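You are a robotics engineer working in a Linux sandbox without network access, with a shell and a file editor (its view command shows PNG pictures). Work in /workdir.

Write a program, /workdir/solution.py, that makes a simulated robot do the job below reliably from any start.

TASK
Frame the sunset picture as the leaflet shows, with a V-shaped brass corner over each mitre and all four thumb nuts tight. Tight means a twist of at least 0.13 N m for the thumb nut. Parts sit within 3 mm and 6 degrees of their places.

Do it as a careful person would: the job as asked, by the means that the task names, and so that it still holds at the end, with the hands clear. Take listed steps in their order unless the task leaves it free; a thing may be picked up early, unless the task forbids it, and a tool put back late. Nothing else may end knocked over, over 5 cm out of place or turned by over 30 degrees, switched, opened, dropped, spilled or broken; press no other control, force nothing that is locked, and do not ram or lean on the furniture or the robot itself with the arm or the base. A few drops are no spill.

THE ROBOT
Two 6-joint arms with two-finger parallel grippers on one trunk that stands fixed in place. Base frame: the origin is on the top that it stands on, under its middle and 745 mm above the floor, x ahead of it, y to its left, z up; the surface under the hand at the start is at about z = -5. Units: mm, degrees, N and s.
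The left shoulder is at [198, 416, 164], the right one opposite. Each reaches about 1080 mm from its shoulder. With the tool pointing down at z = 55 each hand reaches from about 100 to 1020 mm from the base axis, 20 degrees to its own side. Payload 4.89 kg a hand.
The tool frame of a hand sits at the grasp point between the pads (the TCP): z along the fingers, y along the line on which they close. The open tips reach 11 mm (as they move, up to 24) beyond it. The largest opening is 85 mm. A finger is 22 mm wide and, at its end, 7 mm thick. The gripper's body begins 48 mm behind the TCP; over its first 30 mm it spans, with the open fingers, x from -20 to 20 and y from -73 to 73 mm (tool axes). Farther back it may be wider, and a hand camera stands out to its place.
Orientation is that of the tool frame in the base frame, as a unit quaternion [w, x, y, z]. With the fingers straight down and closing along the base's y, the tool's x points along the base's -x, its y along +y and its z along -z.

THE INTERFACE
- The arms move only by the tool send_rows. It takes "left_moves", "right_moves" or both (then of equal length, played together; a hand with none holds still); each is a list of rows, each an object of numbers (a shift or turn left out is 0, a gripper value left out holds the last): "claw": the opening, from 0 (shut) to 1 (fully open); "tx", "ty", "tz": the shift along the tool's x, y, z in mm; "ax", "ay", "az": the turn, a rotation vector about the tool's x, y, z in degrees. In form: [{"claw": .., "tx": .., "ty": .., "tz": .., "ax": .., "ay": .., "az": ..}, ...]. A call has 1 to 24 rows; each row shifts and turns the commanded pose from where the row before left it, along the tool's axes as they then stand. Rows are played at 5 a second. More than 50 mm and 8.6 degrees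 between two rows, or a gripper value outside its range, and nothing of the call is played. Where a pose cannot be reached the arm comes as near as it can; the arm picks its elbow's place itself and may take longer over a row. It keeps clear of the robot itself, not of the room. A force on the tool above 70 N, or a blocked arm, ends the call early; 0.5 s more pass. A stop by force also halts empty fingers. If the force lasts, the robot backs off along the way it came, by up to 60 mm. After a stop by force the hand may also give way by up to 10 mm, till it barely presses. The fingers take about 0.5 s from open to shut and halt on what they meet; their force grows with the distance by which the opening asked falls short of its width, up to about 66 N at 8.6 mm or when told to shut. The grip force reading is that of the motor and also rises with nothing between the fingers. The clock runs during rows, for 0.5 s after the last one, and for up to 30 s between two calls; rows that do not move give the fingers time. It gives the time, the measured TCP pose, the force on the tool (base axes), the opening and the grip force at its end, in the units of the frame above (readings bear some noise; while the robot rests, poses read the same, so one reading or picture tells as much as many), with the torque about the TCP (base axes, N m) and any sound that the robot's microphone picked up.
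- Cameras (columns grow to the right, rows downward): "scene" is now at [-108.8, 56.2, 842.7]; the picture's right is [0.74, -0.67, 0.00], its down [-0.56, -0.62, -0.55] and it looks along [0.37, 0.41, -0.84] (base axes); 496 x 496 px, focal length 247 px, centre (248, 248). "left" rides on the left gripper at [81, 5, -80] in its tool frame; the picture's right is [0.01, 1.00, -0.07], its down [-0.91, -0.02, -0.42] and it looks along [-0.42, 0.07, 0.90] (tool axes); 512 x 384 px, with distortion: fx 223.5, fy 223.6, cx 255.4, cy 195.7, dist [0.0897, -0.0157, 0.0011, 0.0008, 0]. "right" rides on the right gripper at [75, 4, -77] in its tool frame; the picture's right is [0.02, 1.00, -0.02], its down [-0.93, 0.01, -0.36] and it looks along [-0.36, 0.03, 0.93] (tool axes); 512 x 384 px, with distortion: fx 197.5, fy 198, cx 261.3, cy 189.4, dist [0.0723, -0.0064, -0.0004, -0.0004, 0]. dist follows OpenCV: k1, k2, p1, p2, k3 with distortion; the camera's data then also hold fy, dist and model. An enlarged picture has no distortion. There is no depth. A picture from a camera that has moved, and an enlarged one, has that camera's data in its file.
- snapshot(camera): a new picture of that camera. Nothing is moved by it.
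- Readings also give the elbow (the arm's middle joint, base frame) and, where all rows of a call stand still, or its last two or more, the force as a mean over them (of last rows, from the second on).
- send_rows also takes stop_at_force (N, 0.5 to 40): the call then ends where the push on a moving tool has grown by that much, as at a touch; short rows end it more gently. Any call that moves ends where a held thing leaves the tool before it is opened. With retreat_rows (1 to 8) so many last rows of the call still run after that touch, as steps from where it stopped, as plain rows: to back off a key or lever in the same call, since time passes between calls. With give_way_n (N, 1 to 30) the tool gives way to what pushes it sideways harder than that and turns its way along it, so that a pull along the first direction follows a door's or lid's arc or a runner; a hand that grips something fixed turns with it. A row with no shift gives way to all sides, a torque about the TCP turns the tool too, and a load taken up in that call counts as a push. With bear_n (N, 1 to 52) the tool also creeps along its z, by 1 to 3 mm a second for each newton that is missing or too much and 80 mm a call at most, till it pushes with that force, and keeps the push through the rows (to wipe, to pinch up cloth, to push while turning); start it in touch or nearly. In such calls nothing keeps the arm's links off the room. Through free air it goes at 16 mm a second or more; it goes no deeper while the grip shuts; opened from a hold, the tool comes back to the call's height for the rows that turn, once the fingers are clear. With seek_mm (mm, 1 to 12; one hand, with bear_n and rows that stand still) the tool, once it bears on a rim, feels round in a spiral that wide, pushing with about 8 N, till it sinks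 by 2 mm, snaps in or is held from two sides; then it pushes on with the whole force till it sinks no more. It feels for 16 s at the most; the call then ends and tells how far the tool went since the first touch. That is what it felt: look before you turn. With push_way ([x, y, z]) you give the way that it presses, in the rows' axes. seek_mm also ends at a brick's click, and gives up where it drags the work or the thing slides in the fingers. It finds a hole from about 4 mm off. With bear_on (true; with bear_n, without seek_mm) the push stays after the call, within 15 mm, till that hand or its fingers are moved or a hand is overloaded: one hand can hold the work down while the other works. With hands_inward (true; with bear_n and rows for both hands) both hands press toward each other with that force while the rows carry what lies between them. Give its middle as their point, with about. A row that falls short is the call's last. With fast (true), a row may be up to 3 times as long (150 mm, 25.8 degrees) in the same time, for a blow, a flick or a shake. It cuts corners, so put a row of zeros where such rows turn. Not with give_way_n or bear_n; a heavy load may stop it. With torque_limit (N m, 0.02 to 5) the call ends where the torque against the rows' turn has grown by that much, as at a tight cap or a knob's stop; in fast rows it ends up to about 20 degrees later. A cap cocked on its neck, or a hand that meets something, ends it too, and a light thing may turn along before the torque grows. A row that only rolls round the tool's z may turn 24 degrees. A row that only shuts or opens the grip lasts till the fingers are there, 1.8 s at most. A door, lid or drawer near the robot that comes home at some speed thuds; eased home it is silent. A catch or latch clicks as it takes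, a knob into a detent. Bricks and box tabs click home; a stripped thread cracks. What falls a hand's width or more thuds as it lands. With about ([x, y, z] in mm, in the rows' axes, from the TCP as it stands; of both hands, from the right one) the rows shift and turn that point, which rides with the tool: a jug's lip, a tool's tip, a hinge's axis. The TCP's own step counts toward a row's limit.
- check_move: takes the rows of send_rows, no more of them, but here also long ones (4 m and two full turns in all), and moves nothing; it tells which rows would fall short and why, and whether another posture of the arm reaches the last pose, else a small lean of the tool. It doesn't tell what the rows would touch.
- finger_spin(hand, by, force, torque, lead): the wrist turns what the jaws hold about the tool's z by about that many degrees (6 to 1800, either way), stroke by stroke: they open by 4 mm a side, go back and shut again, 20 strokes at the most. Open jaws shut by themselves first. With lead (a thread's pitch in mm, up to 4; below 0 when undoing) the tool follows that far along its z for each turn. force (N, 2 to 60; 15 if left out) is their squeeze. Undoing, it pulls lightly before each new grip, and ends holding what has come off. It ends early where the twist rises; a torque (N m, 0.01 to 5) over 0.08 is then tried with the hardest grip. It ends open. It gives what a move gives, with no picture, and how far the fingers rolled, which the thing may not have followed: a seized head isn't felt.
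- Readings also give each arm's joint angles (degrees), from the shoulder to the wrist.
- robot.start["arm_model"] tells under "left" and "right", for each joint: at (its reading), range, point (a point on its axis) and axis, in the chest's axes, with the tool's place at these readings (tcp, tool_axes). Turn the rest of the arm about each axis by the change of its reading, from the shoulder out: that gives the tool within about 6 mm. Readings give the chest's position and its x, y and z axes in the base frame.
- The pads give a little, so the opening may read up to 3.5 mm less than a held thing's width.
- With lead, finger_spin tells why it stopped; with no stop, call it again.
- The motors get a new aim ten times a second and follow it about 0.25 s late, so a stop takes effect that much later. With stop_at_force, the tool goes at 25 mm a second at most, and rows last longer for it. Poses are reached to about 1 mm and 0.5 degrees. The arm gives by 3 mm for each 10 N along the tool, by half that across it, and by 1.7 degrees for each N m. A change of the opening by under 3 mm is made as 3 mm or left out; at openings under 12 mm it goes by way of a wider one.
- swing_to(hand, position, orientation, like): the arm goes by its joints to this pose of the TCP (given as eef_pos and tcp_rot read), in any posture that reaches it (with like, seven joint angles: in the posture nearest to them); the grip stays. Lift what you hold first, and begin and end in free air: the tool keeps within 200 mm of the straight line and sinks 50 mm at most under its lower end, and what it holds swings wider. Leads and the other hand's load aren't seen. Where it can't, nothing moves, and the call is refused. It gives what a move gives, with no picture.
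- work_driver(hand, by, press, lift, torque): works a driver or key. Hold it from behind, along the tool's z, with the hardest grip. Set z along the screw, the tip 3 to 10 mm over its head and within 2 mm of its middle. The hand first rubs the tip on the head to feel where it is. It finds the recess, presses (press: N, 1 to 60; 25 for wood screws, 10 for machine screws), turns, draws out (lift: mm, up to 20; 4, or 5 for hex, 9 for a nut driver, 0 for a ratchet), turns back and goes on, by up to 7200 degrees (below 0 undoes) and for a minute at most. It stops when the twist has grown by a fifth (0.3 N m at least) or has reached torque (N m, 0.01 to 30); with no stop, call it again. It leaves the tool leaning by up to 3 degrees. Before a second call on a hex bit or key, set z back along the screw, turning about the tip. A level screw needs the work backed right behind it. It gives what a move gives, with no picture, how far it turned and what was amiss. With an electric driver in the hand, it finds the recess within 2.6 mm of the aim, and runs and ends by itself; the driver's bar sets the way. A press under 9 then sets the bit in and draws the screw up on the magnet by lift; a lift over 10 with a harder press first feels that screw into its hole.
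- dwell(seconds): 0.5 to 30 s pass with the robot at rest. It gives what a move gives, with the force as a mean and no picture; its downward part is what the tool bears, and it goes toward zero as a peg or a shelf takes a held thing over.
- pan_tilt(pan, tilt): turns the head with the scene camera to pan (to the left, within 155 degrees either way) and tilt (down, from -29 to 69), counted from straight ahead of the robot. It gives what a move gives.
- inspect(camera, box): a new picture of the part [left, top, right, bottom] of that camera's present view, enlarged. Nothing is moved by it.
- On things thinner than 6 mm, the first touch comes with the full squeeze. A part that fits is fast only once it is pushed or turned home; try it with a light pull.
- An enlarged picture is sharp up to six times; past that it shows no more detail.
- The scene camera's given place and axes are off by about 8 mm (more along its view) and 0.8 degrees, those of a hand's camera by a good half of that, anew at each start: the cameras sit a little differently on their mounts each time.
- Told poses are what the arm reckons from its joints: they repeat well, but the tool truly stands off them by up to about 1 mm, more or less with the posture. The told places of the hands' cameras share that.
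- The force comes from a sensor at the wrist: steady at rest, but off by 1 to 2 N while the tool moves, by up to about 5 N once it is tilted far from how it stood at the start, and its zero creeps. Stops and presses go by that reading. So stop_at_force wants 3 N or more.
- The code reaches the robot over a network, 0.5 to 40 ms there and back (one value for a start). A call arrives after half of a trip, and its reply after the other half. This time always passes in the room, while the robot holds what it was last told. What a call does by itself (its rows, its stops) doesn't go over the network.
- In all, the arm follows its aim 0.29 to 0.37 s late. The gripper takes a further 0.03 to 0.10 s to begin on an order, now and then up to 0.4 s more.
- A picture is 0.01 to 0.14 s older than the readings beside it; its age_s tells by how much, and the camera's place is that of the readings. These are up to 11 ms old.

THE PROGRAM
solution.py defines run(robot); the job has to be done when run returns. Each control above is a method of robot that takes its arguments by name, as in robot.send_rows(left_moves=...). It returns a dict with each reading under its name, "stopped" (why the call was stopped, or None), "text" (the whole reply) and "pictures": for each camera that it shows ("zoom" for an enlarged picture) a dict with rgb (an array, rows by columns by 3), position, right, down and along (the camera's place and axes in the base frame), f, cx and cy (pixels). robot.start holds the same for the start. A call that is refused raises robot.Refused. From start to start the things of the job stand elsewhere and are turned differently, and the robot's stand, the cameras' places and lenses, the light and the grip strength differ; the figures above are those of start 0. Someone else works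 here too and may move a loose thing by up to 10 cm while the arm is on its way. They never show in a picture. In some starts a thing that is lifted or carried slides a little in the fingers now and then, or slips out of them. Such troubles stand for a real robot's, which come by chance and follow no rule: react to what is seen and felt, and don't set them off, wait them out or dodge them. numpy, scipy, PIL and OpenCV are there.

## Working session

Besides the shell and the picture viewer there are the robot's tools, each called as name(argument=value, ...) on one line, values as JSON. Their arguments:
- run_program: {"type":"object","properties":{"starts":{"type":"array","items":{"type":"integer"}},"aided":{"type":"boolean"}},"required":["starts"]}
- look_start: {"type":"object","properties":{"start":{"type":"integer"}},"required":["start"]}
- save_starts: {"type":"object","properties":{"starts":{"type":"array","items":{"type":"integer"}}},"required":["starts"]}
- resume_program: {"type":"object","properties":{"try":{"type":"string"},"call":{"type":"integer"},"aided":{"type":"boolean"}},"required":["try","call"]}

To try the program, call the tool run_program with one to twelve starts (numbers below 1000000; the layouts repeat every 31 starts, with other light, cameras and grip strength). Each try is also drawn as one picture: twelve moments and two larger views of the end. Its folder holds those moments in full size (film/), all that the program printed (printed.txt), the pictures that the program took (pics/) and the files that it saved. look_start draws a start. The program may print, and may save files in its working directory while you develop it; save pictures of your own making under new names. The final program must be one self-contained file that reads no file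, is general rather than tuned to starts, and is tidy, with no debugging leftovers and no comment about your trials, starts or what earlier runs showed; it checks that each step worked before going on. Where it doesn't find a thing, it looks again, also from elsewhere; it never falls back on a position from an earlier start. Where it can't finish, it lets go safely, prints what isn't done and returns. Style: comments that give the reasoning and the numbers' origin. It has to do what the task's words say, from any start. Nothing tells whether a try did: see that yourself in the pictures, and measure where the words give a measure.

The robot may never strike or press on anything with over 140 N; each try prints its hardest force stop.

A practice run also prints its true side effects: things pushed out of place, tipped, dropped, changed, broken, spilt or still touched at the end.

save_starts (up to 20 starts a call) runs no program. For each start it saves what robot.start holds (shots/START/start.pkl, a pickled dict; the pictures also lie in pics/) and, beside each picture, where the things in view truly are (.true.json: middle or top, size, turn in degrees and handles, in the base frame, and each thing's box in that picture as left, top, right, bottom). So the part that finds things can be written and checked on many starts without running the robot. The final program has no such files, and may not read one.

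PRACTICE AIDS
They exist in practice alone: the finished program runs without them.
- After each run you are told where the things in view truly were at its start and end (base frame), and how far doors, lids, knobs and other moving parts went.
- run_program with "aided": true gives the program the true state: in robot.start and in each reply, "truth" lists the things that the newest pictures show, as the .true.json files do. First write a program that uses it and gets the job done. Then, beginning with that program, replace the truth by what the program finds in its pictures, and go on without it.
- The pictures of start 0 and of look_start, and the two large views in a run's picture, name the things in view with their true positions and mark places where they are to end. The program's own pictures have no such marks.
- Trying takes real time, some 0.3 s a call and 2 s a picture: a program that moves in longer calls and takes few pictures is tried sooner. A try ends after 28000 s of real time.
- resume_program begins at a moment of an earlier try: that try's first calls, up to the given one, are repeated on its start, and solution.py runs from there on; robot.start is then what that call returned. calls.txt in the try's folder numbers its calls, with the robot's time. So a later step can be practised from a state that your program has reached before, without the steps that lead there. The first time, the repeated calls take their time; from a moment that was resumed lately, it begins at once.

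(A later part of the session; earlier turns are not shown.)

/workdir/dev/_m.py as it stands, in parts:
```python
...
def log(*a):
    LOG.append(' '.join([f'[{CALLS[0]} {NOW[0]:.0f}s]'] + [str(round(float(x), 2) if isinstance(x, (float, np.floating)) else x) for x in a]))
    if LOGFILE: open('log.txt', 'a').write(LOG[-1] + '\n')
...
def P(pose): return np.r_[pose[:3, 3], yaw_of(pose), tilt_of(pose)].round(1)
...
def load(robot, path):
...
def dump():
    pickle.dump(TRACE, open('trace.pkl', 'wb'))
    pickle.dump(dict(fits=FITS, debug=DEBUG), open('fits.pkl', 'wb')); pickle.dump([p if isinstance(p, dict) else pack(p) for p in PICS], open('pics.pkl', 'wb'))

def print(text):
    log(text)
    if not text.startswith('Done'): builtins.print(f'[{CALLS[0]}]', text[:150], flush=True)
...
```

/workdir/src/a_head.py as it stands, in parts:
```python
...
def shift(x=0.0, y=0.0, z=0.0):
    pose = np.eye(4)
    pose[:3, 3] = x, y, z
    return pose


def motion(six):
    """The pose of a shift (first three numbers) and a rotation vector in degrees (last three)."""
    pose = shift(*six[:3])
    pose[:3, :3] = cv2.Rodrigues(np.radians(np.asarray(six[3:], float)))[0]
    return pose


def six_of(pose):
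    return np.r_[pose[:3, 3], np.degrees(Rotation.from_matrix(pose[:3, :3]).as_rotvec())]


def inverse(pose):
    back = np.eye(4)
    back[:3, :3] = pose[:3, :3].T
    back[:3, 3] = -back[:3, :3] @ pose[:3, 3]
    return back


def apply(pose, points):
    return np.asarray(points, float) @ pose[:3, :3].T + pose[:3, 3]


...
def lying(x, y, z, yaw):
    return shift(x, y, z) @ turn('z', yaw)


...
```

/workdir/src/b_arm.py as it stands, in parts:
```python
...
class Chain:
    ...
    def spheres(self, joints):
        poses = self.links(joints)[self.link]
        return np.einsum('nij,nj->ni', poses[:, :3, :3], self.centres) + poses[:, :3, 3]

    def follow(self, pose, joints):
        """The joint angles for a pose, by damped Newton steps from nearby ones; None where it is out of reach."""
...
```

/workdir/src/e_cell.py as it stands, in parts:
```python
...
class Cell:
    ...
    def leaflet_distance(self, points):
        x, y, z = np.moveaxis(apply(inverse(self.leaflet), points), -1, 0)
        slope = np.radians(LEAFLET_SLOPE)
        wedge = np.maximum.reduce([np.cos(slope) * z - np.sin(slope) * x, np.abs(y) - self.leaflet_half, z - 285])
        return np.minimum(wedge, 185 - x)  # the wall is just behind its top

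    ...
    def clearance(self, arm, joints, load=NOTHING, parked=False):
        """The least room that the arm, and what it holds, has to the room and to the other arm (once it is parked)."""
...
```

View /workdir/dev/m.png

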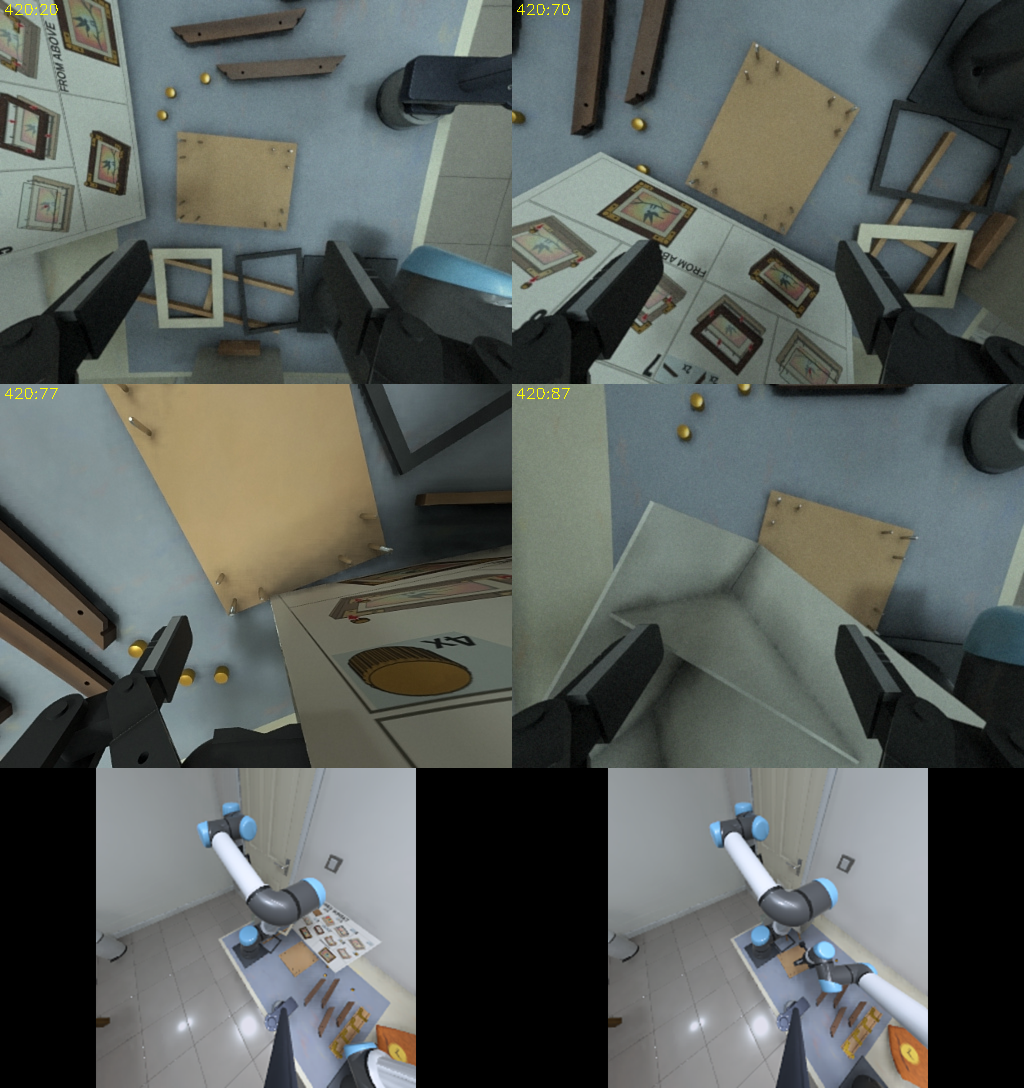

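```bash
cd /workdir && python3 dev/tr.py 052_start420 0 36 "leaflet" | cut -c1-250 | grep -i "leaf\|\[.*\[.*\[" | head -5; cat dev/tr.py; grep -n "leaflet" -i src/f_find.py src/d_parts.py | head -30
```

```text
#!/usr/bin/env python3
# dev/tr.py run lo hi [thing]: calls with readings
import sys, pickle, glob, numpy as np
T = pickle.load(open(glob.glob(f'/workdir/runs/{sys.argv[1]}')[0] + '/trace.pkl', 'rb'))
for t in T:
    if int(sys.argv[2]) <= t['call'] <= int(sys.argv[3]) and t['name'] == 'send_rows':
        h = 'left' if 'left_moves' in t['args'] else 'right'; rows = t['args'][h + '_moves']
        near = sorted([x for x in t.get('truth') or [] if len(sys.argv) > 4 and sys.argv[4] in x['name']], key=lambda x: np.linalg.norm(np.subtract(x['centre'], t[h + '_eef_pos'])))[:1]
        extra = np.round(t[h + '_joint angles']).astype(int).tolist() if sys.argv[-1] == 'j' else [(np.int_(x['centre']).tolist(), int(x['yaw']), x['tilt']) for x in near]
        print(t['call'], h[0], len(rows), *[f'{k[:6]}={v}' for k, v in t['args'].items() if 'moves' not in k], t[h + '_eef_pos'], 'F', t[h + '_force'], 'o', t[h + '_opening'], t[h + '_grip_force'], extra or '', (t['stopped'] or '').replace('stopped in ', '').replace(f' ({h} hand)', '')[:45])
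src/f_find.py:94:# The leaflet tells where the wall is and which way the kit is laid out.
src/f_find.py:96:def leaflet_places(cell, pictures):
src/f_find.py:97:    """(mark, pose) of what may be the leaflet: its foot is a step from mat to white paper, with drawings behind it."""
src/f_find.py:111:    board = np.where(up[..., None] > 0, apply(turn('y', -LEAFLET_SLOPE), board), board)
src/f_find.py:129:def fit_leaflet(pictures, pose):
src/f_find.py:132:    sides = sides[sides.points[:, 0] < 249].moved(turn('y', -LEAFLET_SLOPE))
src/f_find.py:155:KIT = (-230.0, 60.0, 380.0, 680.0)  # the area that is searched, from the leaflet's foot: its middle and half sizes
src/f_find.py:166:    """Each pixel's tone less the mat's. The mat is the bluest of what lies before the leaflet and is not dark."""
src/f_find.py:169:    values, seen = sample(picture, tones, ground_grid(cell.leaflet, np.arange(-420, -20, 6.0), np.arange(-450, 600, 6.0)))
src/f_find.py:197:        frame, half = cell.leaflet @ shift(*KIT[:2]), KIT[2:]
src/f_find.py:242:            score *= colours.at(apply(pose, face)).mean() * (cell.leaflet_distance(pose[:3, 3]) > 0) / 2
src/f_find.py:307:        if cell.leaflet_distance(block[:3, 3]) > 20:
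src/f_find.py:310:            local = inverse(cell.leaflet) @ pose  # the panel's edge, or a bar of the mount's rest, can look much the same
src/d_parts.py:21:LEAFLET_SLOPE = 54.0  # degrees from the level; it is 400 to 440 mm wide and up to 280 high
```

```bash
cd /workdir && cat src/f_find.py; cat dev/off.py; cat dev/devlib.py | head -70
```

```text
# ---------------------------------------------------------------------------------------------------------------------
# Finding things. Pictures are laid on a level plane at the height of a thing's top, and its shape is slid over that.

def best_first(items):
    return sorted(items, key=lambda item: -item[0])


def sample(picture, image, points):
    """An image's values at points (a two-dimensional array of them), and where these are in view."""
    pixels, depth = picture.project(points)
    seen = (pixels >= 0).all(-1) & (pixels <= picture.size - 1).all(-1) & (depth > 20)
    return picture.colours(pixels, image), seen & (picture.colours(pixels, picture.clear) > 0)


def ground_grid(frame, xs, ys):
    """Points of a grid in a frame's x-y plane: rows go along y, columns along x."""
    return apply(frame, np.stack([*np.meshgrid(xs, ys), np.zeros((len(ys), len(xs)))], -1))


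class Map:
    """Per-picture images merged on a level grid. Near and steep views count most; what no picture shows is zero.

    With `around` (mm) each value is taken against its surroundings and kept within 1, so that faint shapes count too."""

    def __init__(self, pictures, images, frame, half, step, around=None):
        self.frame, self.step = frame, step
        self.xs, self.ys = (np.arange(-h, h + 0.1, step) for h in half)
        self.points = ground_grid(frame, self.xs, self.ys)
        total = weights = np.zeros(self.points.shape[:2])
        for picture, image in zip(pictures, images):
            values, seen = sample(picture, image, self.points)
            if around:
                mean, share = (cv2.GaussianBlur(np.float32(a), (0, 0), around / step) for a in (values * seen, seen))
                values = np.clip(values - mean / np.maximum(share, 1e-3), -1, 1)
            ray = picture.place - self.points
            weight = seen * (1000 * ray[..., 2] / np.sum(ray * ray, -1)) ** 4
            total, weights = total + weight * values, weights + weight
        self.seen = weights > 0
        self.values = np.float32(total / np.maximum(weights, 1e-12))

    def at(self, points):
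        cells = np.float32((apply(inverse(self.frame), points)[None, :, :2] - [self.xs[0], self.ys[0]]) / self.step)
        return cv2.remap(self.values, cells[..., 0], cells[..., 1], cv2.INTER_LINEAR)[0]

    def slide(self, plus, minus, yaws, least):
        """(score, pose) of the best places for a pattern: the mean under its `plus` less that under its `minus` points."""
        size = int(np.linalg.norm(np.r_[plus, minus][:, :2], axis=1).max() / self.step) + 2
        best, turns = np.full(self.values.shape, -np.inf, np.float32), np.zeros(self.values.shape)
        for yaw in yaws:
            kernel = np.zeros((2 * size + 1,) * 2, np.float32)
            for points, sign in ((plus, 1), (minus, -1)):
                columns, rows = (np.round(apply(turn('z', yaw), points)[:, :2] / self.step).astype(int) + size).T
                np.add.at(kernel, (rows, columns), sign / max(len(points), 1))
            scores = cv2.filter2D(self.values, -1, kernel, borderType=cv2.BORDER_CONSTANT)
            turns[scores > best] = yaw
            best = np.maximum(best, scores)
        rows, columns = np.nonzero((best == maximum_filter(best, 1 + 2 * int(8 / self.step))) & (best > least))
        return best_first((float(best[row, column]), self.frame @ lying(self.xs[column], self.ys[row], 0, turns[row, column]))
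                          for row, column in zip(rows, columns))


def best_supported(pictures, outline, poses):
    """(support, pose) for the one of these poses at which the pictures' edges run best along an outline; 1 is perfect.

    The edges are grouped by the way they face, and the weakest group counts extra: a rail's short ends then tell as much
    as its long sides do, and the end of a bar does not pass for a nut."""
    points = np.array([apply(pose, outline.points) for pose in poses])
    ahead = np.array([apply(pose, outline.points + outline.along) for pose in poses])
    total = weights = np.zeros(points.shape[:2])
    for picture in pictures:
        grain, seen = sample(picture, picture.grain, points)
        step = picture.project(ahead)[0] - picture.project(points)[0]
        (x, y), weight = np.moveaxis(unit(step), -1, 0), seen * np.sum(step * step, -1)
        total, weights = total + weight * (grain[..., 0] * (y * y - x * x) - 2 * grain[..., 1] * x * y), weights + weight
    support = total / (weights + 0.005)
    facing = [outline.outward @ way > 0.7 for way in np.r_[np.eye(3), -np.eye(3)]]
    groups = [support[:, group].mean(1) for group in facing if group.any()]
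    marks = (2 * np.mean(groups, 0) + np.min(groups, 0)) / 3
    return max(marks.max(), 0), poses[marks.argmax()]


SEARCH_STEPS = np.diag([2, 1, 1, 1.5, 1.5, 0.7])  # shifts and turns; each moves a part's edges by about a pixel
LEVEL_STEPS, TIPPING_STEPS = SEARCH_STEPS[[1, 5, 0, 1, 5, 0]], SEARCH_STEPS[[4, 3, 5, 1, 0, 2, 4, 3, 1, 0]]


def climb(pictures, outline, pose, steps, count):
    """(support, pose) after searching along each of these steps (shifts and turns) in turn, `count` times either way."""
    for step in steps:
        support, pose = best_supported(pictures, outline, [pose @ motion(k * step) for k in range(-count, count + 1)])
    return support, pose


# The leaflet tells where the wall is and which way the kit is laid out.

def leaflet_places(cell, pictures):
    """(mark, pose) of what may be the leaflet: its foot is a step from mat to white paper, with drawings behind it."""
    lights = [cv2.blur(np.log(picture.rgb.min(2) + 10), (2, 2)) for picture in pictures]  # white is bright in all colours
    along = np.arange(-190, 191, 5.0)
    foot = np.c_[0 * along, along, 0 * along]
    beyond = np.r_[foot[:12] - [0, 100, 0], foot[-12:] + [0, 100, 0]]  # the mat's own edge would go on there
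    places = []
    for picture, light in zip(pictures, lights):
        ground = Map([picture], [light], shift(650, 250, cell.table), (450, 900), 5)
        seen = cv2.erode(np.uint8(ground.seen), np.ones((5, 5)))
        ground.values = seen * np.clip((np.roll(ground.values, -1, 1) - np.roll(ground.values, 1, 1)) / 0.2, -1, 1)
        places += ground.slide(foot, np.r_[beyond, foot - [25, 0, 0]], np.arange(-50, 51, 2.0), 0.25)[:12]
    # The bottom row shows the finished frame twice, dark on white, 104 mm to either side of the middle.
    board = ground_grid(np.eye(4), np.arange(-27.5, 85, 5.0), np.arange(-300, 301, 5.0))
    up, aside = board[..., 0], board[..., 1]
    board = np.where(up[..., None] > 0, apply(turn('y', -LEAFLET_SLOPE), board), board)
    drawn = (np.abs(np.abs(aside) - 104) < 45) & (np.abs(up - 45) < 28)
    pattern = np.where(up < 0, 0.5, 1.0 - drawn)
    marks = []
    for _, pose in places:
        samples = [sample(picture, light, apply(pose, board)) for picture, light in zip(pictures, lights)]
        for slip in range(-18, 19, 2):
            within, expected = np.roll(np.abs(aside) < 195, slip, 0), np.roll(pattern, slip, 0)
            agreement = area = 0
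            for values, seen in samples:
                a, b = values[seen & within], expected[seen & within]
                if len(a) > 300 and b.std() > 0.2:
                    agreement += len(a) * np.mean((a - a.mean()) * (b - b.mean())) / (a.std() + 0.05) / b.std()
                    area += len(a)
            marks.append((agreement / max(area, within.sum()), pose @ shift(y=5.0 * slip)))
    return best_first(marks)


def fit_leaflet(pictures, pose):
    """The pose refined by the foot and the two sloping sides, half the width, and the share of the edges that show."""
    sides = polygon([(250, -210), (0, -210), (0, 210), (250, 210)], spacing=5)  # from outside: the print has edges too
    sides = sides[sides.points[:, 0] < 249].moved(turn('y', -LEAFLET_SLOPE))

    def outline_at(numbers):
        return sides.scaled(numbers[3]).moved(pose @ lying(*numbers[:2], 0, numbers[2]))

    numbers, share = fit_edges(pictures, outline_at, [0, 0, 0, 1], [15, 30, 3, 0.05], (40, 25, 14, 8, 4), tolerance=4)
    return pose @ lying(*numbers[:2], 0, numbers[2]), 210 * numbers[3], share


# The parts are told by their colour against the mat's, because the white balance differs from picture to picture.

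# A tone is lightness, warmth (red against blue) and green (against both), as logarithms. For each material: the ranges
# measured on it, widened, and the weights of the three by which it stands out from what it lies on.
TONES = {'board': (((-1.2, 0.5), (0.15, 0.9), (-0.14, 0.14)), (0, 14, 0)),
         'pine': (((-1.2, 0.6), (0.15, 1.5), (-0.14, 0.4)), (0, 14, 0)),
         'walnut': (((-1.3, 0.25), (0.1, 0.7), (-0.14, 0.02)), (0, 20, -20)),
         'brass': (((-1.2, 1.5), (0.5, 2.5), (0.09, 0.8)), (0, 0, 80)),
         'black': (((-1.6, -0.12), (-0.1, 0.2), (-0.08, 0.08)), (-16, 0, 0)),
         'cream': (((0.1, 1.0), (0.1, 0.4), (-0.05, 0.1)), (14, 0, 0)),
         'paper': (((0.15, 2.0), (-0.05, 0.45), (-0.08, 0.1)), (14, 0, 0)),
         'glass': (((0.25, 2.0), (-0.1, 0.1), (-0.1, 0.1)), (10, 0, 0))}  # in a picture of the tint alone
GLARE = ((0.4, 2.0), (0.0, 2.5), (0.0, 0.8))  # brass turns white where it mirrors a lamp
MAT = ((-0.5, 0.3), (-0.15, 0.1), (-0.05, 0.05))
KIT = (-230.0, 60.0, 380.0, 680.0)  # the area that is searched, from the leaflet's foot: its middle and half sizes
# For each kind: its material, half the width of its face, the turns to try, and the height of its origin. Those that are
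# easier to tell come first.
LOOKS = {'panel': ('board', 14, np.arange(0, 180, 3.0), PANEL[2]), 'rack': ('pine', 10, np.arange(0, 180, 4.0), 0),
         'mount': ('cream', 12, np.arange(0, 180, 3.0), 11), 'spacer': ('black', 6, np.arange(0, 180, 3.0), 11),
         'long rail': ('walnut', 13, np.arange(0, 360, 4.0), 0), 'short rail': ('walnut', 13, np.arange(0, 360, 4.0), 0),
         'corner': ('brass', 8, np.arange(0, 360, 8.0), 12), 'nut': ('brass', 7, np.arange(0, 180, 20.0), 0),
         'picture': ('paper', 8, np.arange(0, 180, 3.0), 0), 'pane': ('glass', 8, np.arange(0, 180, 3.0), 0)}


def tones_of(cell, picture):
    """Each pixel's tone less the mat's. The mat is the bluest of what lies before the leaflet and is not dark."""
    light = np.log(picture.rgb + 6)
    tones = np.dstack([light.mean(2), light[..., 0] - light[..., 2], light[..., 1] - (light[..., 0] + light[..., 2]) / 2])
    values, seen = sample(picture, tones, ground_grid(cell.leaflet, np.arange(-420, -20, 6.0), np.arange(-450, 600, 6.0)))
    values = values[seen] if seen.sum() > 100 else tones.reshape(-1, 3)
    values = values[values[:, 0] >= np.percentile(values[:, 0], 70) - 0.6]
    return tones - np.median(values[values[:, 1] <= np.percentile(values[:, 1], 30)], axis=0)


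def likeness(tones, ranges):
    """From 1 where a pixel's tone is within the ranges to 0 where it is well outside of them."""
    low, high = np.transpose(ranges)
    return np.float32(np.clip(1 - np.max(np.maximum(low - tones, tones - high) / [0.2, 0.1, 0.04], axis=2), 0, 1))


def brassiness(tones):
    return np.maximum(likeness(tones, TONES['brass'][0]), likeness(tones, GLARE))


def show_tint(cell, picture):
    """Makes it a grey picture of the pane's faint blue-green tint. Wood and card are green only in proportion to their
    warmth; the yellow sky is not, so it is masked."""
    sky = np.r_[np.array(SHEET) - BAR['mount'] - 12, THICKNESS['picture']] * cell.scale
    picture.hidden.append(apply(cell.panel.pose, box_corners(-sky, sky)))
    tint = cv2.GaussianBlur(np.float32(tones_of(cell, picture) @ [0, -1.25, 10]), (0, 0), 1)
    picture.rgb = np.dstack([80 * np.exp(np.clip(tint, -0.5, 0.8))] * 3)
    return picture


def search_area(cell, height, near):
    if near is None:
        frame, half = cell.leaflet @ shift(*KIT[:2]), KIT[2:]
    else:
        frame, half = shift(*near[:2]), (280, 280)  # a part's own size and the 100 mm that someone may move it by
    frame[2, 3] = cell.table + height
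    return frame, half


def look_alikes(cell, kind):
    """The bodies of known things that could pass for a stray part of this kind. The panel's margins pass for rails."""
    materials = LOOKS[kind][0], 'pine'
    things = [other for other in cell.loose(*LOOKS.keys() - {kind}) + cell.seated(*LOOKS) if LOOKS[other.kind][0] in materials]
    things += [Part(name, cell.panel.pose @ seat @ shift(z=-8), cell.scale)
               for name in RAIL_HALF if kind in RAIL_HALF for seat, in seats_of(name, cell.scale)]
    return [body for thing in things for body in thing.bodies()]


def candidates(cell, pictures, kind, near=None):
    """(mark, pose) of the places whose shape, colour and edges fit this kind of part; the mark goes up to 1. A part that
    is astray may lie on the mat, on a rest or the panel, on the sheets, or on the pins or a rail."""
    material, width, yaws, under = LOOKS[kind]
    ranges, weights = TONES[material]
    tones = [tones_of(cell, picture) for picture in pictures]
    marked = [np.float32(tone @ weights) for tone in tones]
    alike = [likeness(tone, ranges) for tone in tones]
    if material == 'brass':
        marked = [mark + 12 * np.maximum(tone[..., 0] - GLARE[0][0], 0) for mark, tone in zip(marked, tones)]
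        alike = [brassiness(tone) for tone in tones]
    looks, rough = [(shape_of(kind)[0], under, np.eye(4))], []
    if kind in cell.astray:
        looks = list(itertools.product([shape_of(kind)[0], *fallen_outlines(kind)], (0, 12, 27, 38), [np.eye(4)]))
        if kind in THICKNESS and near is not None:  # a sheet may slope from the studs down to the mat
            looks += [(shape_of(kind)[0], 22, turn('z', way) @ turn('x', 12) @ turn('z', -way)) for way in range(0, 360, 45)]
        alike = [like * np.float32(0.15 + 0.85 * picture.open_view(look_alikes(cell, kind), 1))
                 for like, picture in zip(alike, pictures)]
    for outline, under, slope in looks:
        outline = outline.scaled(cell.scale)
        outline, edges = outline[outline.wall[:, 2] <= 0], outline[outline.wall[:, 2] < 0]
        top = edges.points[0, 2]
        frame, half = search_area(cell, under * cell.scale + top, near)
        shapes, colours = Map(pictures, marked, frame @ slope, half, 2, around=8), Map(pictures, alike, frame @ slope, half, 2)
        inner = np.concatenate([edges.points - depth * edges.outward for depth in (3, 6)])
        outer = np.concatenate([edges.points + out * edges.outward for out in (3, 6)])
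        face = edges.points - width * edges.outward
        places = []
        for score, pose in shapes.slide(inner, outer, yaws, 0.4)[:300]:
            score *= colours.at(apply(pose, face)).mean() * (cell.leaflet_distance(pose[:3, 3]) > 0) / 2
            if under > 20 and cell.panel.distance(apply(pose, face), axes=2).min() > 0:  # little else is so high
                score *= 0.6
            if kind in RAIL_HALF:  # where the wood goes on beyond an end, it is a piece of something longer
                beyond = np.array([(RAIL_HALF[kind] * cell.scale + x, 6, 0) for x in range(-6, 30, 4)])
                score *= 1 - 0.7 * max(colours.at(apply(pose, beyond * [end, 1, 1])).min() for end in (-1, 1))
            places.append((score, pose @ shift(z=-top), outline[::2]))
        rough += best_first(places)[:40]
    found = []
    for score, pose, outline in rough:
        support, pose = climb(pictures, outline, pose, TIPPING_STEPS if kind in THICKNESS else LEVEL_STEPS, 4)
        found.append((score * support * trust(cell, kind, pose), pose))
    return best_first(found)


def trust(cell, kind, pose):
    """Halved each time that a closer look did not bear this place out."""
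    kinds, reach = (RAIL_HALF, 35) if kind in RAIL_HALF else ([kind], 20)
    return 0.5 ** sum(name in kinds and np.linalg.norm(place - pose[:2, 3]) < reach for name, place in cell.mistaken)


def detect(cell, pictures, kind, near=None):
    """(mark, part) of the loose parts of this kind that the pictures show, the likeliest first. Two things cannot lie in
    one place, so a rail counts as long or as short, whichever fits it better; only a stray part may lie on another."""
    rivals = RAIL_HALF if kind in RAIL_HALF.keys() - cell.astray else [kind]
    known, most = [cell.panel, *cell.loose(*itertools.takewhile(lambda name: name not in rivals, LOOKS))], 0.2
    if kind in cell.astray:
        known, most = cell.seated(kind), 0.5
    found = []
    marks = [(mark * (1 if name == kind or near is None else 0.75), pose, name)  # a close look expects its own kind
             for name in rivals for mark, pose in candidates(cell, pictures, name, near)]
    for mark, pose, name in best_first(marks):
        if mark < 0.06:
            break
        part = Part(name, pose, cell.scale)
        face = apply(pose, part.outline.points - 5 * part.outline.outward)
        if all(np.mean(other.distance(face, axes=2) < 2) < most for other in known):
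            known.append(part)
            found += [(mark, part)] * (name == kind)
            log('   seen', name, P(pose), mark) if len(found) < 6 and name == kind else None
    return found


def picture_candidates(cell, pictures, near=None):
    """(mark, pose) of what may be the upright picture: a block of wood as long as the rack, with a sheet's edges above.

    The sheet hides a different part of the rack in each picture, so these are searched one by one."""
    s = cell.scale
    frame, half = search_area(cell, RACK[2] * s, near)

    def strip(xs, ys):
        return np.array([(side * x, y, 0) for x in xs for y in ys for side in (-1, 1)]) * s

    wood = strip(range(2, 46, 4), (-4, 0, 4))
    bare = np.r_[strip(range(56, 80, 4), (-4, 0, 4)), strip(range(2, 46, 8), (-30,))]
    blocks = []
    for picture in pictures:
        warm = np.float32(np.clip(tones_of(cell, picture)[..., 1] / 0.3 - 0.5, 0, 1))
        blocks += Map([picture], [warm], frame, half, 3).slide(wood, bare, range(0, 360, 5), 0.5)[:50]
    outline = polygon(rectangle(*SHEET), THICKNESS['picture'] / 2, spacing=8).scaled(s)
    outline = outline[outline.points[:, 1] > (25 - SHEET[1]) * s]
    upright = shift(z=(SLOT_FLOOR - RACK[2] + SHEET[1]) * s) @ turn('x', 90)
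    slots = [lying(x, y, 0, yaw) @ upright for x in range(-16, 17, 8) for y in range(-10, 65, 4) for yaw in (-3, 0, 3)]
    found = []
    for score, block in blocks:
        if cell.leaflet_distance(block[:3, 3]) > 20:
            pose = best_supported(pictures, outline, [block @ slot for slot in slots])[1]
            support, pose = climb(pictures, outline, pose, np.diag([5, 0, 0.3, 0, 0.2, 0])[::2], 9)  # it may stand off the middle
            local = inverse(cell.leaflet) @ pose  # the panel's edge, or a bar of the mount's rest, can look much the same
            likely = box_distance(local[:3, 3], *RACK_ZONE) < 0 and abs(local[0, 0]) > 0.9
            found.append((score * support * trust(cell, 'picture', pose) * (1 if likely else 0.5), pose))
    return best_first(found)

# offline helpers: from dev.off import *
import sys,os,pickle,glob,json
exec(''.join(open(f).read() for f in sorted(glob.glob('/workdir/src/[a-y]_*.py'))))
exec(open('/workdir/dev/devlib.py').read())
from PIL import Image,ImageDraw
def draw(picture,outline=None,points=None,k=1,col=(255,0,255)):
    im=np.clip(picture.rgb,0,255).astype(np.uint8).copy()
    if k!=1: im=cv2.resize(im,None,fx=k,fy=k,interpolation=cv2.INTER_CUBIC)
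    for pts,c in ((outline.points if outline is not None else None,col),(points,(0,255,0))):
        if pts is None: continue
        px,d=picture.project(np.asarray(pts,float))
        for p in px[d>5]: cv2.circle(im,tuple(np.round(((p+.5)*k-.5)*8).astype(int)),4,c,-1,cv2.LINE_AA,3)
    return im
def sheet(ims,out='/workdir/dev/m.png',c=3):
    h=max(i.shape[0] for i in ims);w=max(i.shape[1] for i in ims);r=(len(ims)+c-1)//c
    M=np.zeros((h*r,w*min(c,len(ims)),3),np.uint8)
    for k,i in enumerate(ims): M[k//c*h:k//c*h+i.shape[0],k%c*w:k%c*w+i.shape[1]]=i if i.ndim==3 else i[...,None]
    Image.fromarray(M).save(out)
def rectify(picture,frame,xr,yr,step=0.5):
    xs,ys=np.meshgrid(np.arange(*xr,step),np.arange(*yr,step)[::-1])
    px,d=picture.project(apply(frame,np.stack([xs,ys,0*xs],-1)))
    im=picture.colours(px); im[(px<0).any(-1)|(px>picture.size-1).any(-1)]=0
    return np.clip(im,0,255).astype(np.uint8)

import pickle, os, time, traceback, builtins
np.set_printoptions(suppress=True, precision=2, linewidth=200)
TRACE = []; CALLS = [0]; TRUTH = {}; DEBUG = []; START = [None]; NOW = [0]; LOG = []; T0 = time.time()
def log(*a):
    LOG.append(' '.join([f'[{CALLS[0]} {NOW[0]:.0f}s]'] + [str(round(float(x), 2) if isinstance(x, (float, np.floating)) else x) for x in a]))
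    if LOGFILE: open('log.txt', 'a').write(LOG[-1] + '\n')
LOGFILE = False
_call = Cell.call
def call(self, name, **kw):
    CALLS[0] += 1
    r = _call(self, name, **kw); NOW[0] = r.get('time', NOW[0])
    if r.get('truth'): TRUTH['now'] = r['truth']
    TRACE.append(dict(call=CALLS[0], name=name, args=kw, **{k: v for k, v in r.items() if k != 'pictures'}))
    for line in r.get('text', '').split('\n'):
        if any(w in line.lower() for w in ('sound', 'heard', 'left the', 'slid', 'short', 'thud', 'crack', 'click')): log('   TEXT', line[:200])
    return r
Cell.call = call
def P(pose): return np.r_[pose[:3, 3], yaw_of(pose), tilt_of(pose)].round(1)
def save(cell, name):
    part = lambda p: {k: v for k, v in p.__dict__.items() if not k.startswith('nominal')}
    state = dict(cell={k: v for k, v in cell.__dict__.items() if k not in ('parts', 'left', 'right', 'panel', 'robot', 'working', 'readings')}, parts=[part(p) for p in cell.parts], panel=part(cell.panel) if cell.panel else None,
                 readings={k: v for k, v in cell.readings.items() if k not in ('pictures', 'truth')}, working=cell.working.name,
                 arms={a.name: {k: v for k, v in a.__dict__.items() if k not in ('cell', 'chain')} for a in (cell.left, cell.right)}, calls=CALLS[0], start=START[0])
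    pickle.dump(state, open(f'state_{name}.pkl', 'wb'))
def load(robot, path):
    state = pickle.load(open(path, 'rb'))
    class Fake: start = state['start']
    cell = Cell(Fake); cell.robot = robot; START[0] = state['start']
    cell.__dict__.update(state['cell']); cell.readings.update(state['readings']); cell.readings.update(robot and robot.start or {}); cell.working = getattr(cell, state['working'])
    def part(d):
        p = Part(d['kind'], d['pose'], d['scale']); p.__dict__.update(d); return p
    cell.parts = [part(d) for d in state['parts']]; cell.panel = part(state['panel']) if state['panel'] else None
    for a in (cell.left, cell.right): a.__dict__.update(state['arms'][a.name])
    CALLS[0] = state['calls']
    return cell
NAMES = {'frame back panel': 'panel', 'sunset picture': 'picture', 'black spacer': 'spacer', 'cream window mount': 'mount', 'clear pane': 'pane',
         'long frame rail': 'long rail', 'short frame rail': 'short rail', 'brass corner': 'corner', 'thumb nut': 'nut'}
def truth_pose(t, s):
    k = NAMES[t['name']]; T = lying(*t['centre'], t['yaw'])
    if k == 'panel': return T @ shift(z=(13 - 24.25) * s)
    if k in ('picture', 'pane') and t['tilt'] > 45: return T @ turn('x', 90) @ shift(z=-1.5 * s)
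    if k in THICKNESS: return T @ shift(z=-THICKNESS[k] / 2 * s)
    if k in RAIL_HALF: return T @ turn('z', 180) @ shift(0, -3 * s, -11 * s)
    if k == 'corner': return T @ turn('z', 180) @ shift(17.5 * s, 17.5 * s, -2 * s)
    return T @ shift(z=-6.75 * s)
def from_truth(cell, things):
    s = [t for t in things if t['name'] == 'frame back panel'][0]['size'][0] / 238
    cell.scale = s
    for t in things:
        if t['name'] in NAMES:
            p = Part(NAMES[t['name']], truth_pose(t, s), s)
            if p.kind == 'panel': cell.panel = p
            else: cell.parts.append(p)
        if t['name'] == 'framing leaflet': cell.leaflet = lying(*t['centre'][:2], t['foot_top_z'][0], t['yaw'] + 90) @ shift(-t['size'][1] / 2)
FITS = []; PICS = []
def pack(p): return dict({k: v for k, v in p.__dict__.items() if k not in ('clear', 'grain')}, rgb=cv2.imencode('.jpg', p.rgb.astype(np.uint8), [cv2.IMWRITE_JPEG_QUALITY, 97, cv2.IMWRITE_JPEG_SAMPLING_FACTOR, cv2.IMWRITE_JPEG_SAMPLING_FACTOR_444])[1])
def unpack(d):
    p = Picture.__new__(Picture); p.__dict__.update(d); p.rgb = cv2.imdecode(d['rgb'], 1).astype(np.float32); return p
_fit_pose = fit_pose
def fit_pose(pictures, outline, pose, spread, reaches=(4, 2, 1), frame=None, hidden=(), tolerance=0.7):
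    r = _fit_pose(pictures, outline, pose, spread, reaches, frame, hidden, tolerance)
    if LOGFILE: FITS.append(dict(call=CALLS[0], pictures=[pack(p) for p in pictures], outline=outline.columns(), pose=pose, spread=spread, reaches=reaches, frame=frame, hidden=hidden, tolerance=tolerance, result=r))
    return r
_init = Picture.__init__
def init(self, *a, **k):
    _init(self, *a, **k); self.call = CALLS[0]; self.truth = TRUTH.get('now')
    if LOGFILE:
        PICS.append(self)
        if len(PICS) > 12: PICS[-13] = pack(PICS[-13])
```

```bash
cd /workdir && cat > dev/t70.py <<'E'
# leaflet estimate against truth, over all aided runs
exec(open('/workdir/dev/off.py').read())
import re
for d in sorted(glob.glob('runs/0[3-9]*_start*')):
    if not os.path.exists(d+'/state_1.pkl'): continue
    try: st=pickle.load(open(d+'/state_1.pkl','rb'))
    except Exception as e: continue
    L=st['cell'].get('leaflet')
    try: T=pickle.load(open(d+'/trace.pkl','rb'))
    except Exception: continue
    tr=[x for t in T[:40] for x in t.get('truth') or [] if x['name']=='framing leaflet']
    if not tr or L is None: continue
    t=tr[0]
    G=lying(*t['centre'][:2], t['foot_top_z'][0], t['yaw'] + 90) @ shift(-t['size'][1] / 2)
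    e=six_of(inverse(G)@L)
    print(d[5:], np.round(e[[0,1,5]],1), round(st['cell']['leaflet_half']), np.round(t['size']), round(st['cell']['scale'],2), P(G)[[0,1,3]])
E
python3 dev/t70.py 2>&1 | tail -60
```

```text
042_start327 [-17.8   2.   -3.8] 220 [428. 196. 271.] 0.94 [501.1  37.9   3. ]
042_start328 [ 7.9 -2.1  0.9] 228 [429. 197. 271.] 1.07 [ 525.9 -102.4   -5. ]
043_start320 [10.3  2.3  1.3] 222 [409. 188. 258.] 0.94 [497.1 -45.9   3. ]
043_start321 [ 3.9 12.5 -0.2] 224 [429. 197. 271.] 1.0 [565.  484.3  -6. ]
043_start323 [ 2.2  4.9 -0. ] 220 [429. 197. 271.] 0.99 [526.5 288.7  -1. ]
043_start325 [-10.7   5.1   0.4] 207 [396. 182. 250.] 0.93 [559.5  -1.5  -6. ]
043_start326 [ 6.9 -3.4 -0.6] 235 [432. 198. 273.] 0.94 [535.7 -99.9  -7. ]
043_start327 [-14.8   3.1  -2.8] 218 [428. 196. 271.] 0.94 [501.1  37.9   3. ]
043_start328 [ 7.8 -2.5  0.9] 228 [429. 197. 271.] 1.07 [ 525.9 -102.4   -5. ]
044_start331 [ 4.2 11.8  0.5] 218 [420. 193. 265.] 1.02 [551.6 219.6   2. ]
044_start332 [ 4.7 -9.4  0.5] 219 [416. 191. 262.] 1.04 [534.6 -62.    3. ]
044_start333 [-15.9  -4.    0.3] 223 [429. 197. 271.] 0.97 [516.7 -29.1  -4. ]
044_start335 [  5.8 -11.    0. ] 216 [409. 188. 258.] 1.01 [522.1 -71.7  -2. ]
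044_start336 [ 6.2 15.6  0.4] 232 [438. 201. 277.] 0.97 [541.1  25.5  -6. ]
044_start337 [ 1.3 -4.7 -1.1] 225 [429. 197. 271.] 1.08 [542.9  50.6  -5. ]
044_start339 [ 6.2 -7.4  0.6] 220 [418. 192. 264.] 0.98 [537.7 -97.3  -7. ]
044_start340 [ 0.6 -1.3  0.6] 224 [429. 197. 271.] 0.99 [546.  -19.3   6. ]
045_start331 [ 4.1 11.8  0.5] 218 [420. 193. 265.] 1.02 [551.6 219.6   2. ]
045_start332 [ 4.3 -9.2  0.4] 219 [416. 191. 262.] 1.04 [534.6 -62.    3. ]
045_start333 [ 0.3 -4.7  0.4] 226 [429. 197. 271.] 0.97 [516.7 -29.1  -4. ]
045_start335 [ 6.1 -5.3 -0. ] 210 [409. 188. 258.] 1.01 [522.1 -71.7  -2. ]
045_start336 [ 6.3 15.   0.4] 231 [438. 201. 277.] 0.96 [541.1  25.5  -6. ]
045_start337 [ 6.4 -6.6  0.5] 224 [429. 197. 271.] 1.08 [542.9  50.6  -5. ]
045_start339 [ 5.8 -7.5  0.7] 220 [418. 192. 264.] 0.98 [537.7 -97.3  -7. ]
045_start340 [ 0.6 -1.   0.5] 223 [429. 197. 271.] 0.98 [546.  -19.3   6. ]
046_start351 [ 7.9 -0.2  0.5] 213 [409. 188. 258.] 0.94 [497.1 -45.9   3. ]
046_start362 [-0.7 -9.4  0.4] 228 [420. 193. 265.] 1.02 [551.6 219.6   2. ]
046_start363 [ 0.7 -2.3  0.4] 223 [416. 191. 262.] 1.04 [534.6 -62.    3. ]
046_start364 [ 3.2 -5.   0.4] 225 [429. 197. 271.] 0.97 [516.7 -29.1  -4. ]
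046_start365 [ 1.6 -1.6 -0.1] 212 [407. 187. 257.] 1.07 [539.9 105.9   5. ]
046_start366 [ 9.  -6.2 -0.1] 211 [409. 188. 258.] 1.01 [522.1 -71.7  -2. ]
046_start367 [-3.1 -2.4  0.3] 228 [438. 201. 277.] 0.96 [541.1  25.5  -6. ]
046_start368 [-0.4 -2.7  0.3] 222 [429. 197. 271.] 1.08 [542.9  50.6  -5. ]
049_start370 [  2.4 -10.   -0.2] 222 [418. 192. 264.] 0.98 [537.7 -97.3  -7. ]
049_start371 [  7.2 -11.3   0.5] 226 [429. 197. 271.] 0.99 [546.  -19.3   6. ]
049_start372 [2.7 3.6 0.1] 214 [408. 187. 258.] 1.05 [502.6 598.1   3. ]
049_start373 [-0.5  4.9 -0.1] 208 [403. 185. 255.] 0.95 [541.9  -4.1   5. ]
049_start374 [  2.2 -11.5  -0.1] 216 [409. 188. 258.] 1.04 [542.2  91.6  -4. ]
049_start375 [-2.3 -8.7  0.3] 210 [400. 184. 253.] 0.96 [527.1  70.8   2. ]
049_start383 [ 1.  14.3 -0.4] 225 [429. 197. 271.] 1.0 [565.  484.3  -6. ]
049_start391 [ 0.1  2.  -0.5] 215 [415. 190. 262.] 1.03 [538.4  75.7   5. ]
050_start372 [ 3.   3.9 -0. ] 214 [408. 187. 258.] 1.05 [502.6 598.1   3. ]
050_start375 [-2.2 -8.2  0.2] 210 [400. 184. 253.] 0.96 [527.1  70.8   2. ]
050_start391 [-0.1  2.  -0.5] 215 [415. 190. 262.] 1.03 [538.4  75.7   5. ]
050_start401 [ 2.1 -4.7 -1. ] 217 [418. 192. 264.] 0.98 [537.7 -97.3  -7. ]
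050_start402 [ 5.3 -3.   2. ] 215 [429. 197. 271.] 0.99 [546.  -19.3   6. ]
050_start403 [ 4.4 15.3  0.1] 209 [408. 187. 258.] 1.05 [502.6 598.1   3. ]
051_start407 [ 2.4  6.5 -0.4] 229 [431. 197. 272.] 0.95 [494.  -15.7  -6. ]
051_start410 [ 6.5 -3.3  0.2] 223 [437. 201. 276.] 1.01 [543.2 -45.8  -7. ]
051_start411 [ 0.  -7.8 -0.3] 231 [421. 193. 266.] 1.0 [544.7 101.3   4. ]
051_start412 [ 4.  -0.4 -1. ] 260 [428. 196. 270.] 0.96 [516.   25.3   1. ]
051_start413 [1.2 0.7 0.3] 213 [409. 188. 258.] 0.94 [497.1 -45.9   3. ]
051_start414 [ 5.   1.9 -2. ] 260 [429. 197. 271.] 1.0 [565.  484.3  -6. ]
052_start413 [1.1 0.6 0.4] 213 [409. 188. 258.] 0.94 [497.1 -45.9   3. ]
052_start418 [-7.4  4.3  0.2] 209 [396. 182. 250.] 0.94 [559.5  -1.5  -6. ]
052_start419 [ 3.  -1.6 -2.6] 218 [432. 198. 273.] 0.94 [535.7 -99.9  -7. ]
052_start421 [  4.8 -14.5   1.4] 225 [429. 197. 271.] 1.07 [ 525.9 -102.4   -5. ]
052_start422 [ 1.7  1.4 -0.5] 212 [415. 190. 262.] 1.03 [538.4  75.7   5. ]
052_start424 [-6.9  1.1  0.1] 226 [420. 193. 265.] 1.02 [551.6 219.6   2. ]
052_start425 [ 3.5 -8.2  1. ] 260 [416. 191. 262.] 1.04 [534.6 -62.    3. ]
```

```bash
cd /workdir && cat > dev/t71.py <<'E'
exec(open('/workdir/dev/off.py').read())
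d='runs/052_start420'
cell=load(None,d+'/state_1.pkl')
T={t['call']:t for t in pickle.load(open(d+'/trace.pkl','rb'))}
print(P(cell.leaflet), cell.leaflet_half, cell.table, P(cell.panel.pose))
for c in sorted(T):
    tr=[x for x in T[c].get('truth') or [] if 'leaflet' in x['name']]
    if tr and c<90: print(c, tr[0]['centre'], tr[0]['yaw'], tr[0]['size'], tr[0]['foot_top_z'])
arm=cell.right
cell.readings.update({k:v for k,v in T[61].items()})
pose=arm.pose; j=arm.joints
G=lying(501.1,37.9,cell.table,3)
est=cell.leaflet
for i,row in enumerate(T[62]['args']['right_moves']):
    pose=pose@motion([row[k] for k in ('tx','ty','tz','ax','ay','az')]); j=arm.chain.follow(pose,j)
    out=[]
    for cell.leaflet in (est,G):
        dd=cell.leaflet_distance(arm.chain.spheres(j))-arm.chain.radii
        out+= [round(dd.min()), dd.argmin()-len(dd), round(cell.leaflet_distance(apply(pose,[[0,-50,15],[0,50,15]])).min())]
    cell.leaflet=est
    print(i+1, pose[:3,3].round(), out, round(cell.clearance(arm,j)))
E
python3 dev/t71.py
```

```text
[514.   22.7  -6.5   3.1   0. ] 225.01051374915414 -6.536413194723618 [312.6 171.2   5.7 177.7   0. ]
1 [ 610. -496.  258.] [52, np.int64(-5), 73, 39, np.int64(-5), 60] 52
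2 [ 621. -452.  248.] [38, np.int64(-6), 60, 26, np.int64(-6), 48] 38
3 [ 629. -406.  238.] [28, np.int64(-6), 51, 16, np.int64(-6), 39] 28
4 [ 632. -359.  228.] [23, np.int64(-6), 46, 10, np.int64(-6), 34] 23
5 [ 632. -311.  218.] [21, np.int64(-6), 46, 8, np.int64(-6), 33] 21
6 [ 630. -287.  213.] [22, np.int64(-6), 48, 10, np.int64(-6), 35] 22
7 [ 627. -263.  208.] [23, np.int64(-5), 33, 11, np.int64(-6), 37] 23
8 [ 623. -239.  203.] [22, np.int64(-5), 9, 12, np.int64(-5), 23] 22
9 [ 618. -215.  198.] [22, np.int64(-5), 9, 12, np.int64(-5), -1] 22
10 [ 612. -191.  193.] [24, np.int64(-5), 11, 14, np.int64(-5), 1] 24
11 [ 605. -167.  187.] [25, np.int64(-5), 13, 15, np.int64(-5), 3] 25
12 [ 596. -144.  182.] [29, np.int64(-5), 17, 19, np.int64(-5), 7] 29
13 [ 587. -120.  177.] [32, np.int64(-5), 20, 22, np.int64(-5), 10] 32
14 [576. -98. 172.] [37, np.int64(-5), 26, 27, np.int64(-5), 16] 37
15 [565. -75. 166.] [42, np.int64(-5), 31, 32, np.int64(-5), 21] 42
16 [552. -53. 161.] [49, np.int64(-5), 38, 39, np.int64(-5), 28] 49
17 [539. -31. 156.] [55, np.int64(-5), 45, 46, np.int64(-5), 35] 55
18 [524. -10. 150.] [64, np.int64(-5), 54, 54, np.int64(-5), 44] 63
19 [509.  11. 145.] [72, np.int64(-5), 63, 63, np.int64(-5), 53] 63
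20 [492.  31. 139.] [82, np.int64(-5), 73, 73, np.int64(-5), 63] 63
21 [475.  50. 134.] [92, np.int64(-5), 83, 83, np.int64(-5), 74] 63
22 [456.  69. 128.] [104, np.int64(-5), 95, 94, np.int64(-5), 86] 63
23 [438.  87. 123.] [115, np.int64(-5), 107, 106, np.int64(-5), 98] 63
24 [417. 104. 117.] [129, np.int64(-5), 121, 119, np.int64(-5), 111] 63
```

```bash
cd /workdir && cat src/c_camera.py | sed -n 95,213p; cat > dev/t72.py <<'E'
# collects survey pictures for leaflet tests
exec(open('/workdir/dev/off.py').read())
G={}; out=[]; seen=set()
for d in sorted(glob.glob('runs/0[4-9]*_start*'))[::-1]:
    n=int(d.split('start')[1])
    try: st=pickle.load(open(d+'/state_1.pkl','rb')); T=pickle.load(open(d+'/trace.pkl','rb'))
    except Exception as e: continue
    tr=[x for t in T[:60] for x in t.get('truth') or [] if x['name']=='framing leaflet']
    if tr:
        t=tr[0]; G[n%31]=(lying(*t['centre'][:2], 0, t['yaw'] + 90) @ shift(-t['size'][1] / 2), t['size'][0]/2)
    if n in seen or not os.path.exists(d+'/pics.pkl'): continue
    lines=[l for l in open(d+'/log.txt') if 'leaflet [' in l]
    if not lines: continue
    seen.add(n)
    call=int(lines[-1][1:].split()[0])
    pics=[p for p in pickle.load(open(d+'/pics.pkl','rb')) if p['call']<=call][-6:]
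    pics=[p for p in pics if p['call']>9]
    out.append(dict(n=n,pics=pics,error=st['arms']['left']['camera_error'],table=st['cell']['table'],old=st['cell']['leaflet'],half=st['cell']['leaflet_half'],dir=d))
for o in out: o['truth']=G.get(o['n']%31)
out=[o for o in out if o['truth']]
pickle.dump(out,open('dev/leaf.pkl','wb')); print(len(out))
E
python3 dev/t72.py
```

```text
    def __getitem__(self, which):
        return Outline(*(column[which] for column in self.columns()))

    def moved(self, pose):
        return Outline(apply(pose, self.points), *(column @ pose[:3, :3].T for column in self.columns()[1:]))

    def solid(self):
        """With the walls' lower edges too: where a wall shows, that edge is the one against the background."""
        walled = self[self.wall.any(1)]
        return self + Outline(walled.points + walled.wall, walled.along, walled.outward, -walled.wall)

    def scaled(self, scale, swell=0.0):
        return Outline(self.points * scale + swell * self.outward, self.along, self.outward, self.wall * scale)


def polygon(corners, z=0.0, wall=0.0, spacing=3.0):
    """The outline of a face that lies to the left of the way round these corners; they are left out themselves."""
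    outline = Outline()
    for a, b in zip(corners, [*corners[1:], corners[0]]):
        a, b = np.r_[a, z], np.r_[b, z]
        length, along = np.linalg.norm(b - a), unit(b - a)
        steps = np.linspace(2, length - 2, max(6, int(length / spacing)))[:, None]
        outline += Outline(a + steps * along, [along] * len(steps), [[along[1], -along[0], 0]] * len(steps), [0, 0, -wall])
    return outline


def rectangle(a, b):
    return [(-a, -b), (a, -b), (a, b), (-a, b)]


def circle(x, y, z, radius, hole=False, count=16, wall=0.0):
    angles = np.arange(count) * 2 * np.pi / count
    radial = np.c_[np.cos(angles), np.sin(angles), np.zeros(count)]
    return Outline([x, y, z] + radius * radial, np.cross([0, 0, 1], radial), -radial if hole else radial, [0, 0, -wall])


def find_edges(picture, outline, reach, mask):
    """Looks across the outline, `reach` mm to either side, for the first clear change from the face's own colour.

    Returns which points are in view, which of them found an edge, the edges' pixel places and their normals."""
    pixels, depth = picture.project(outline.points)
    along = unit(picture.project(outline.points + 0.3 * outline.along)[0] - pixels)
    normal = along[:, ::-1] * [1, -1]
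    normal *= np.sign(np.sum(normal * (picture.project(outline.points + 0.3 * outline.outward)[0] - pixels), 1))[:, None]
    span = np.clip(reach * picture.focal[0] / np.maximum(depth, 20), 2, 40)
    # Where the wall below an edge shows, its two borders blur into one or are taken for each other: leave those out.
    wall = np.sum(normal * (picture.project(outline.points + outline.wall)[0] - pixels), 1)
    seen = (depth > 20) & (wall < 0.7)
    for side in (-1, 0, 1):
        at = np.clip(np.round(pixels + side * (np.minimum(span, 6) + 1)[:, None] * normal), 0, picture.size - 1).astype(int)
        seen &= mask[at[:, 1], at[:, 0]] > 0
    found = np.zeros(len(pixels), bool)
    if not seen.any():
        return seen, found, pixels, normal
    widest = np.ceil(span[seen].max()) + 3
    steps = np.arange(-widest, widest + 0.1, 0.5)
    limit = span[seen, None]
    across = pixels[seen, None] + np.clip(steps, -limit - 3, limit + 3)[..., None] * normal[seen, None]
    profile = sum(picture.colours(across + k * along[seen, None]) for k in (-1.5, -0.5, 0.5, 1.5)) / 4
    profile = gaussian_filter1d(profile, 1.5, axis=1)
    slope = 2 * np.linalg.norm(np.gradient(profile, axis=1), axis=2)
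    # A peak of the slope counts for less the more the colour has already changed 3 pixels before it.
    strayed = np.maximum.accumulate(np.linalg.norm(profile - profile[:, :1], axis=2), axis=1)
    strayed = np.pad(strayed, ((0, 0), (6, 0)))[:, :-6]
    score = slope * np.exp(-strayed / 25) * (slope == maximum_filter(slope, (1, 3))) * (np.abs(steps) <= limit)
    best, each = np.clip(score.argmax(1), 1, len(steps) - 2), np.arange(len(score))
    before, peak, after = (slope[each, best + k] for k in (-1, 0, 1))
    fraction = np.clip(0.5 * (before - after) / np.minimum(before - 2 * peak + after, -1e-6), -1, 1)
    found[seen] = score[each, best] > 2.5  # grey levels a pixel; the grain stays below that
    pixels[seen] += (steps[best] + 0.5 * fraction)[:, None] * normal[seen]
    return seen, found, pixels, normal


def fit_edges(pictures, outline_at, start, spread, reaches, camera_at=None, hidden=(), tolerance=0.7):
    """Finds the numbers for which outline_at(numbers) lies on the pictures' edges.

    `spread` says how far each number is expected to be from `start`. The search narrows through `reaches` (mm).
    Returns the numbers, and the share of the points in view that lie on an edge."""
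    start, spread = np.array(start, float), np.array(spread, float)
    numbers, masks = start.copy(), [picture.open_view(hidden) for picture in pictures]

    def misses(numbers):
        points, result = outline_at(numbers).points, []
        for picture, (_, found, pixels, normal) in zip(pictures, edges):
            at, depth = picture.project(points[found], camera_at and camera_at(picture, numbers))
            result.append(np.sum((at - pixels[found]) * normal[found], 1) * depth / picture.focal[0])
        return np.concatenate(result)

    for reach in reaches:
        if camera_at:
            for picture in pictures:
                picture.pose = camera_at(picture, numbers)
        edges = [find_edges(picture, outline_at(numbers), reach, mask) for picture, mask in zip(pictures, masks)]
        # Neighbouring points err together, so a picture counts as 25 measurements however many points it has.
        weight = min(1, 25 * len(pictures) / (1 + sum(found.sum() for _, found, *_ in edges)))

        def residuals(numbers):
            miss = misses(numbers) * 5 / reach
            return np.r_[np.sign(miss) * np.sqrt(weight * np.log1p(miss * miss)), (numbers - start) / spread]

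        numbers = least_squares(residuals, numbers, x_scale=spread, max_nfev=12).x
    in_view = sum(int(seen.sum()) for seen, *_ in edges)
    return numbers, np.sum(np.abs(misses(numbers)) < tolerance) / max(in_view, 20)


def fit_pose(pictures, outline, pose, spread, reaches=(4, 2, 1), frame=None, hidden=(), tolerance=0.7):
    """Refines a part's pose by shifts and turns in `frame` (its own, if none is given), each within about `spread`.

    Blur makes bright parts look a little larger and dark ones smaller; a seventh number takes that up."""
    frame = pose if frame is None else frame
    within = inverse(frame) @ pose

    def outline_at(numbers):
        return outline.scaled(1, numbers[6]).moved(frame @ motion(numbers[:6]) @ within)

    numbers, share = fit_edges(pictures, outline_at, np.zeros(7), [*spread, 0.05], reaches, None, hidden, tolerance)
    return frame @ motion(numbers[:6]) @ within, share

73
```

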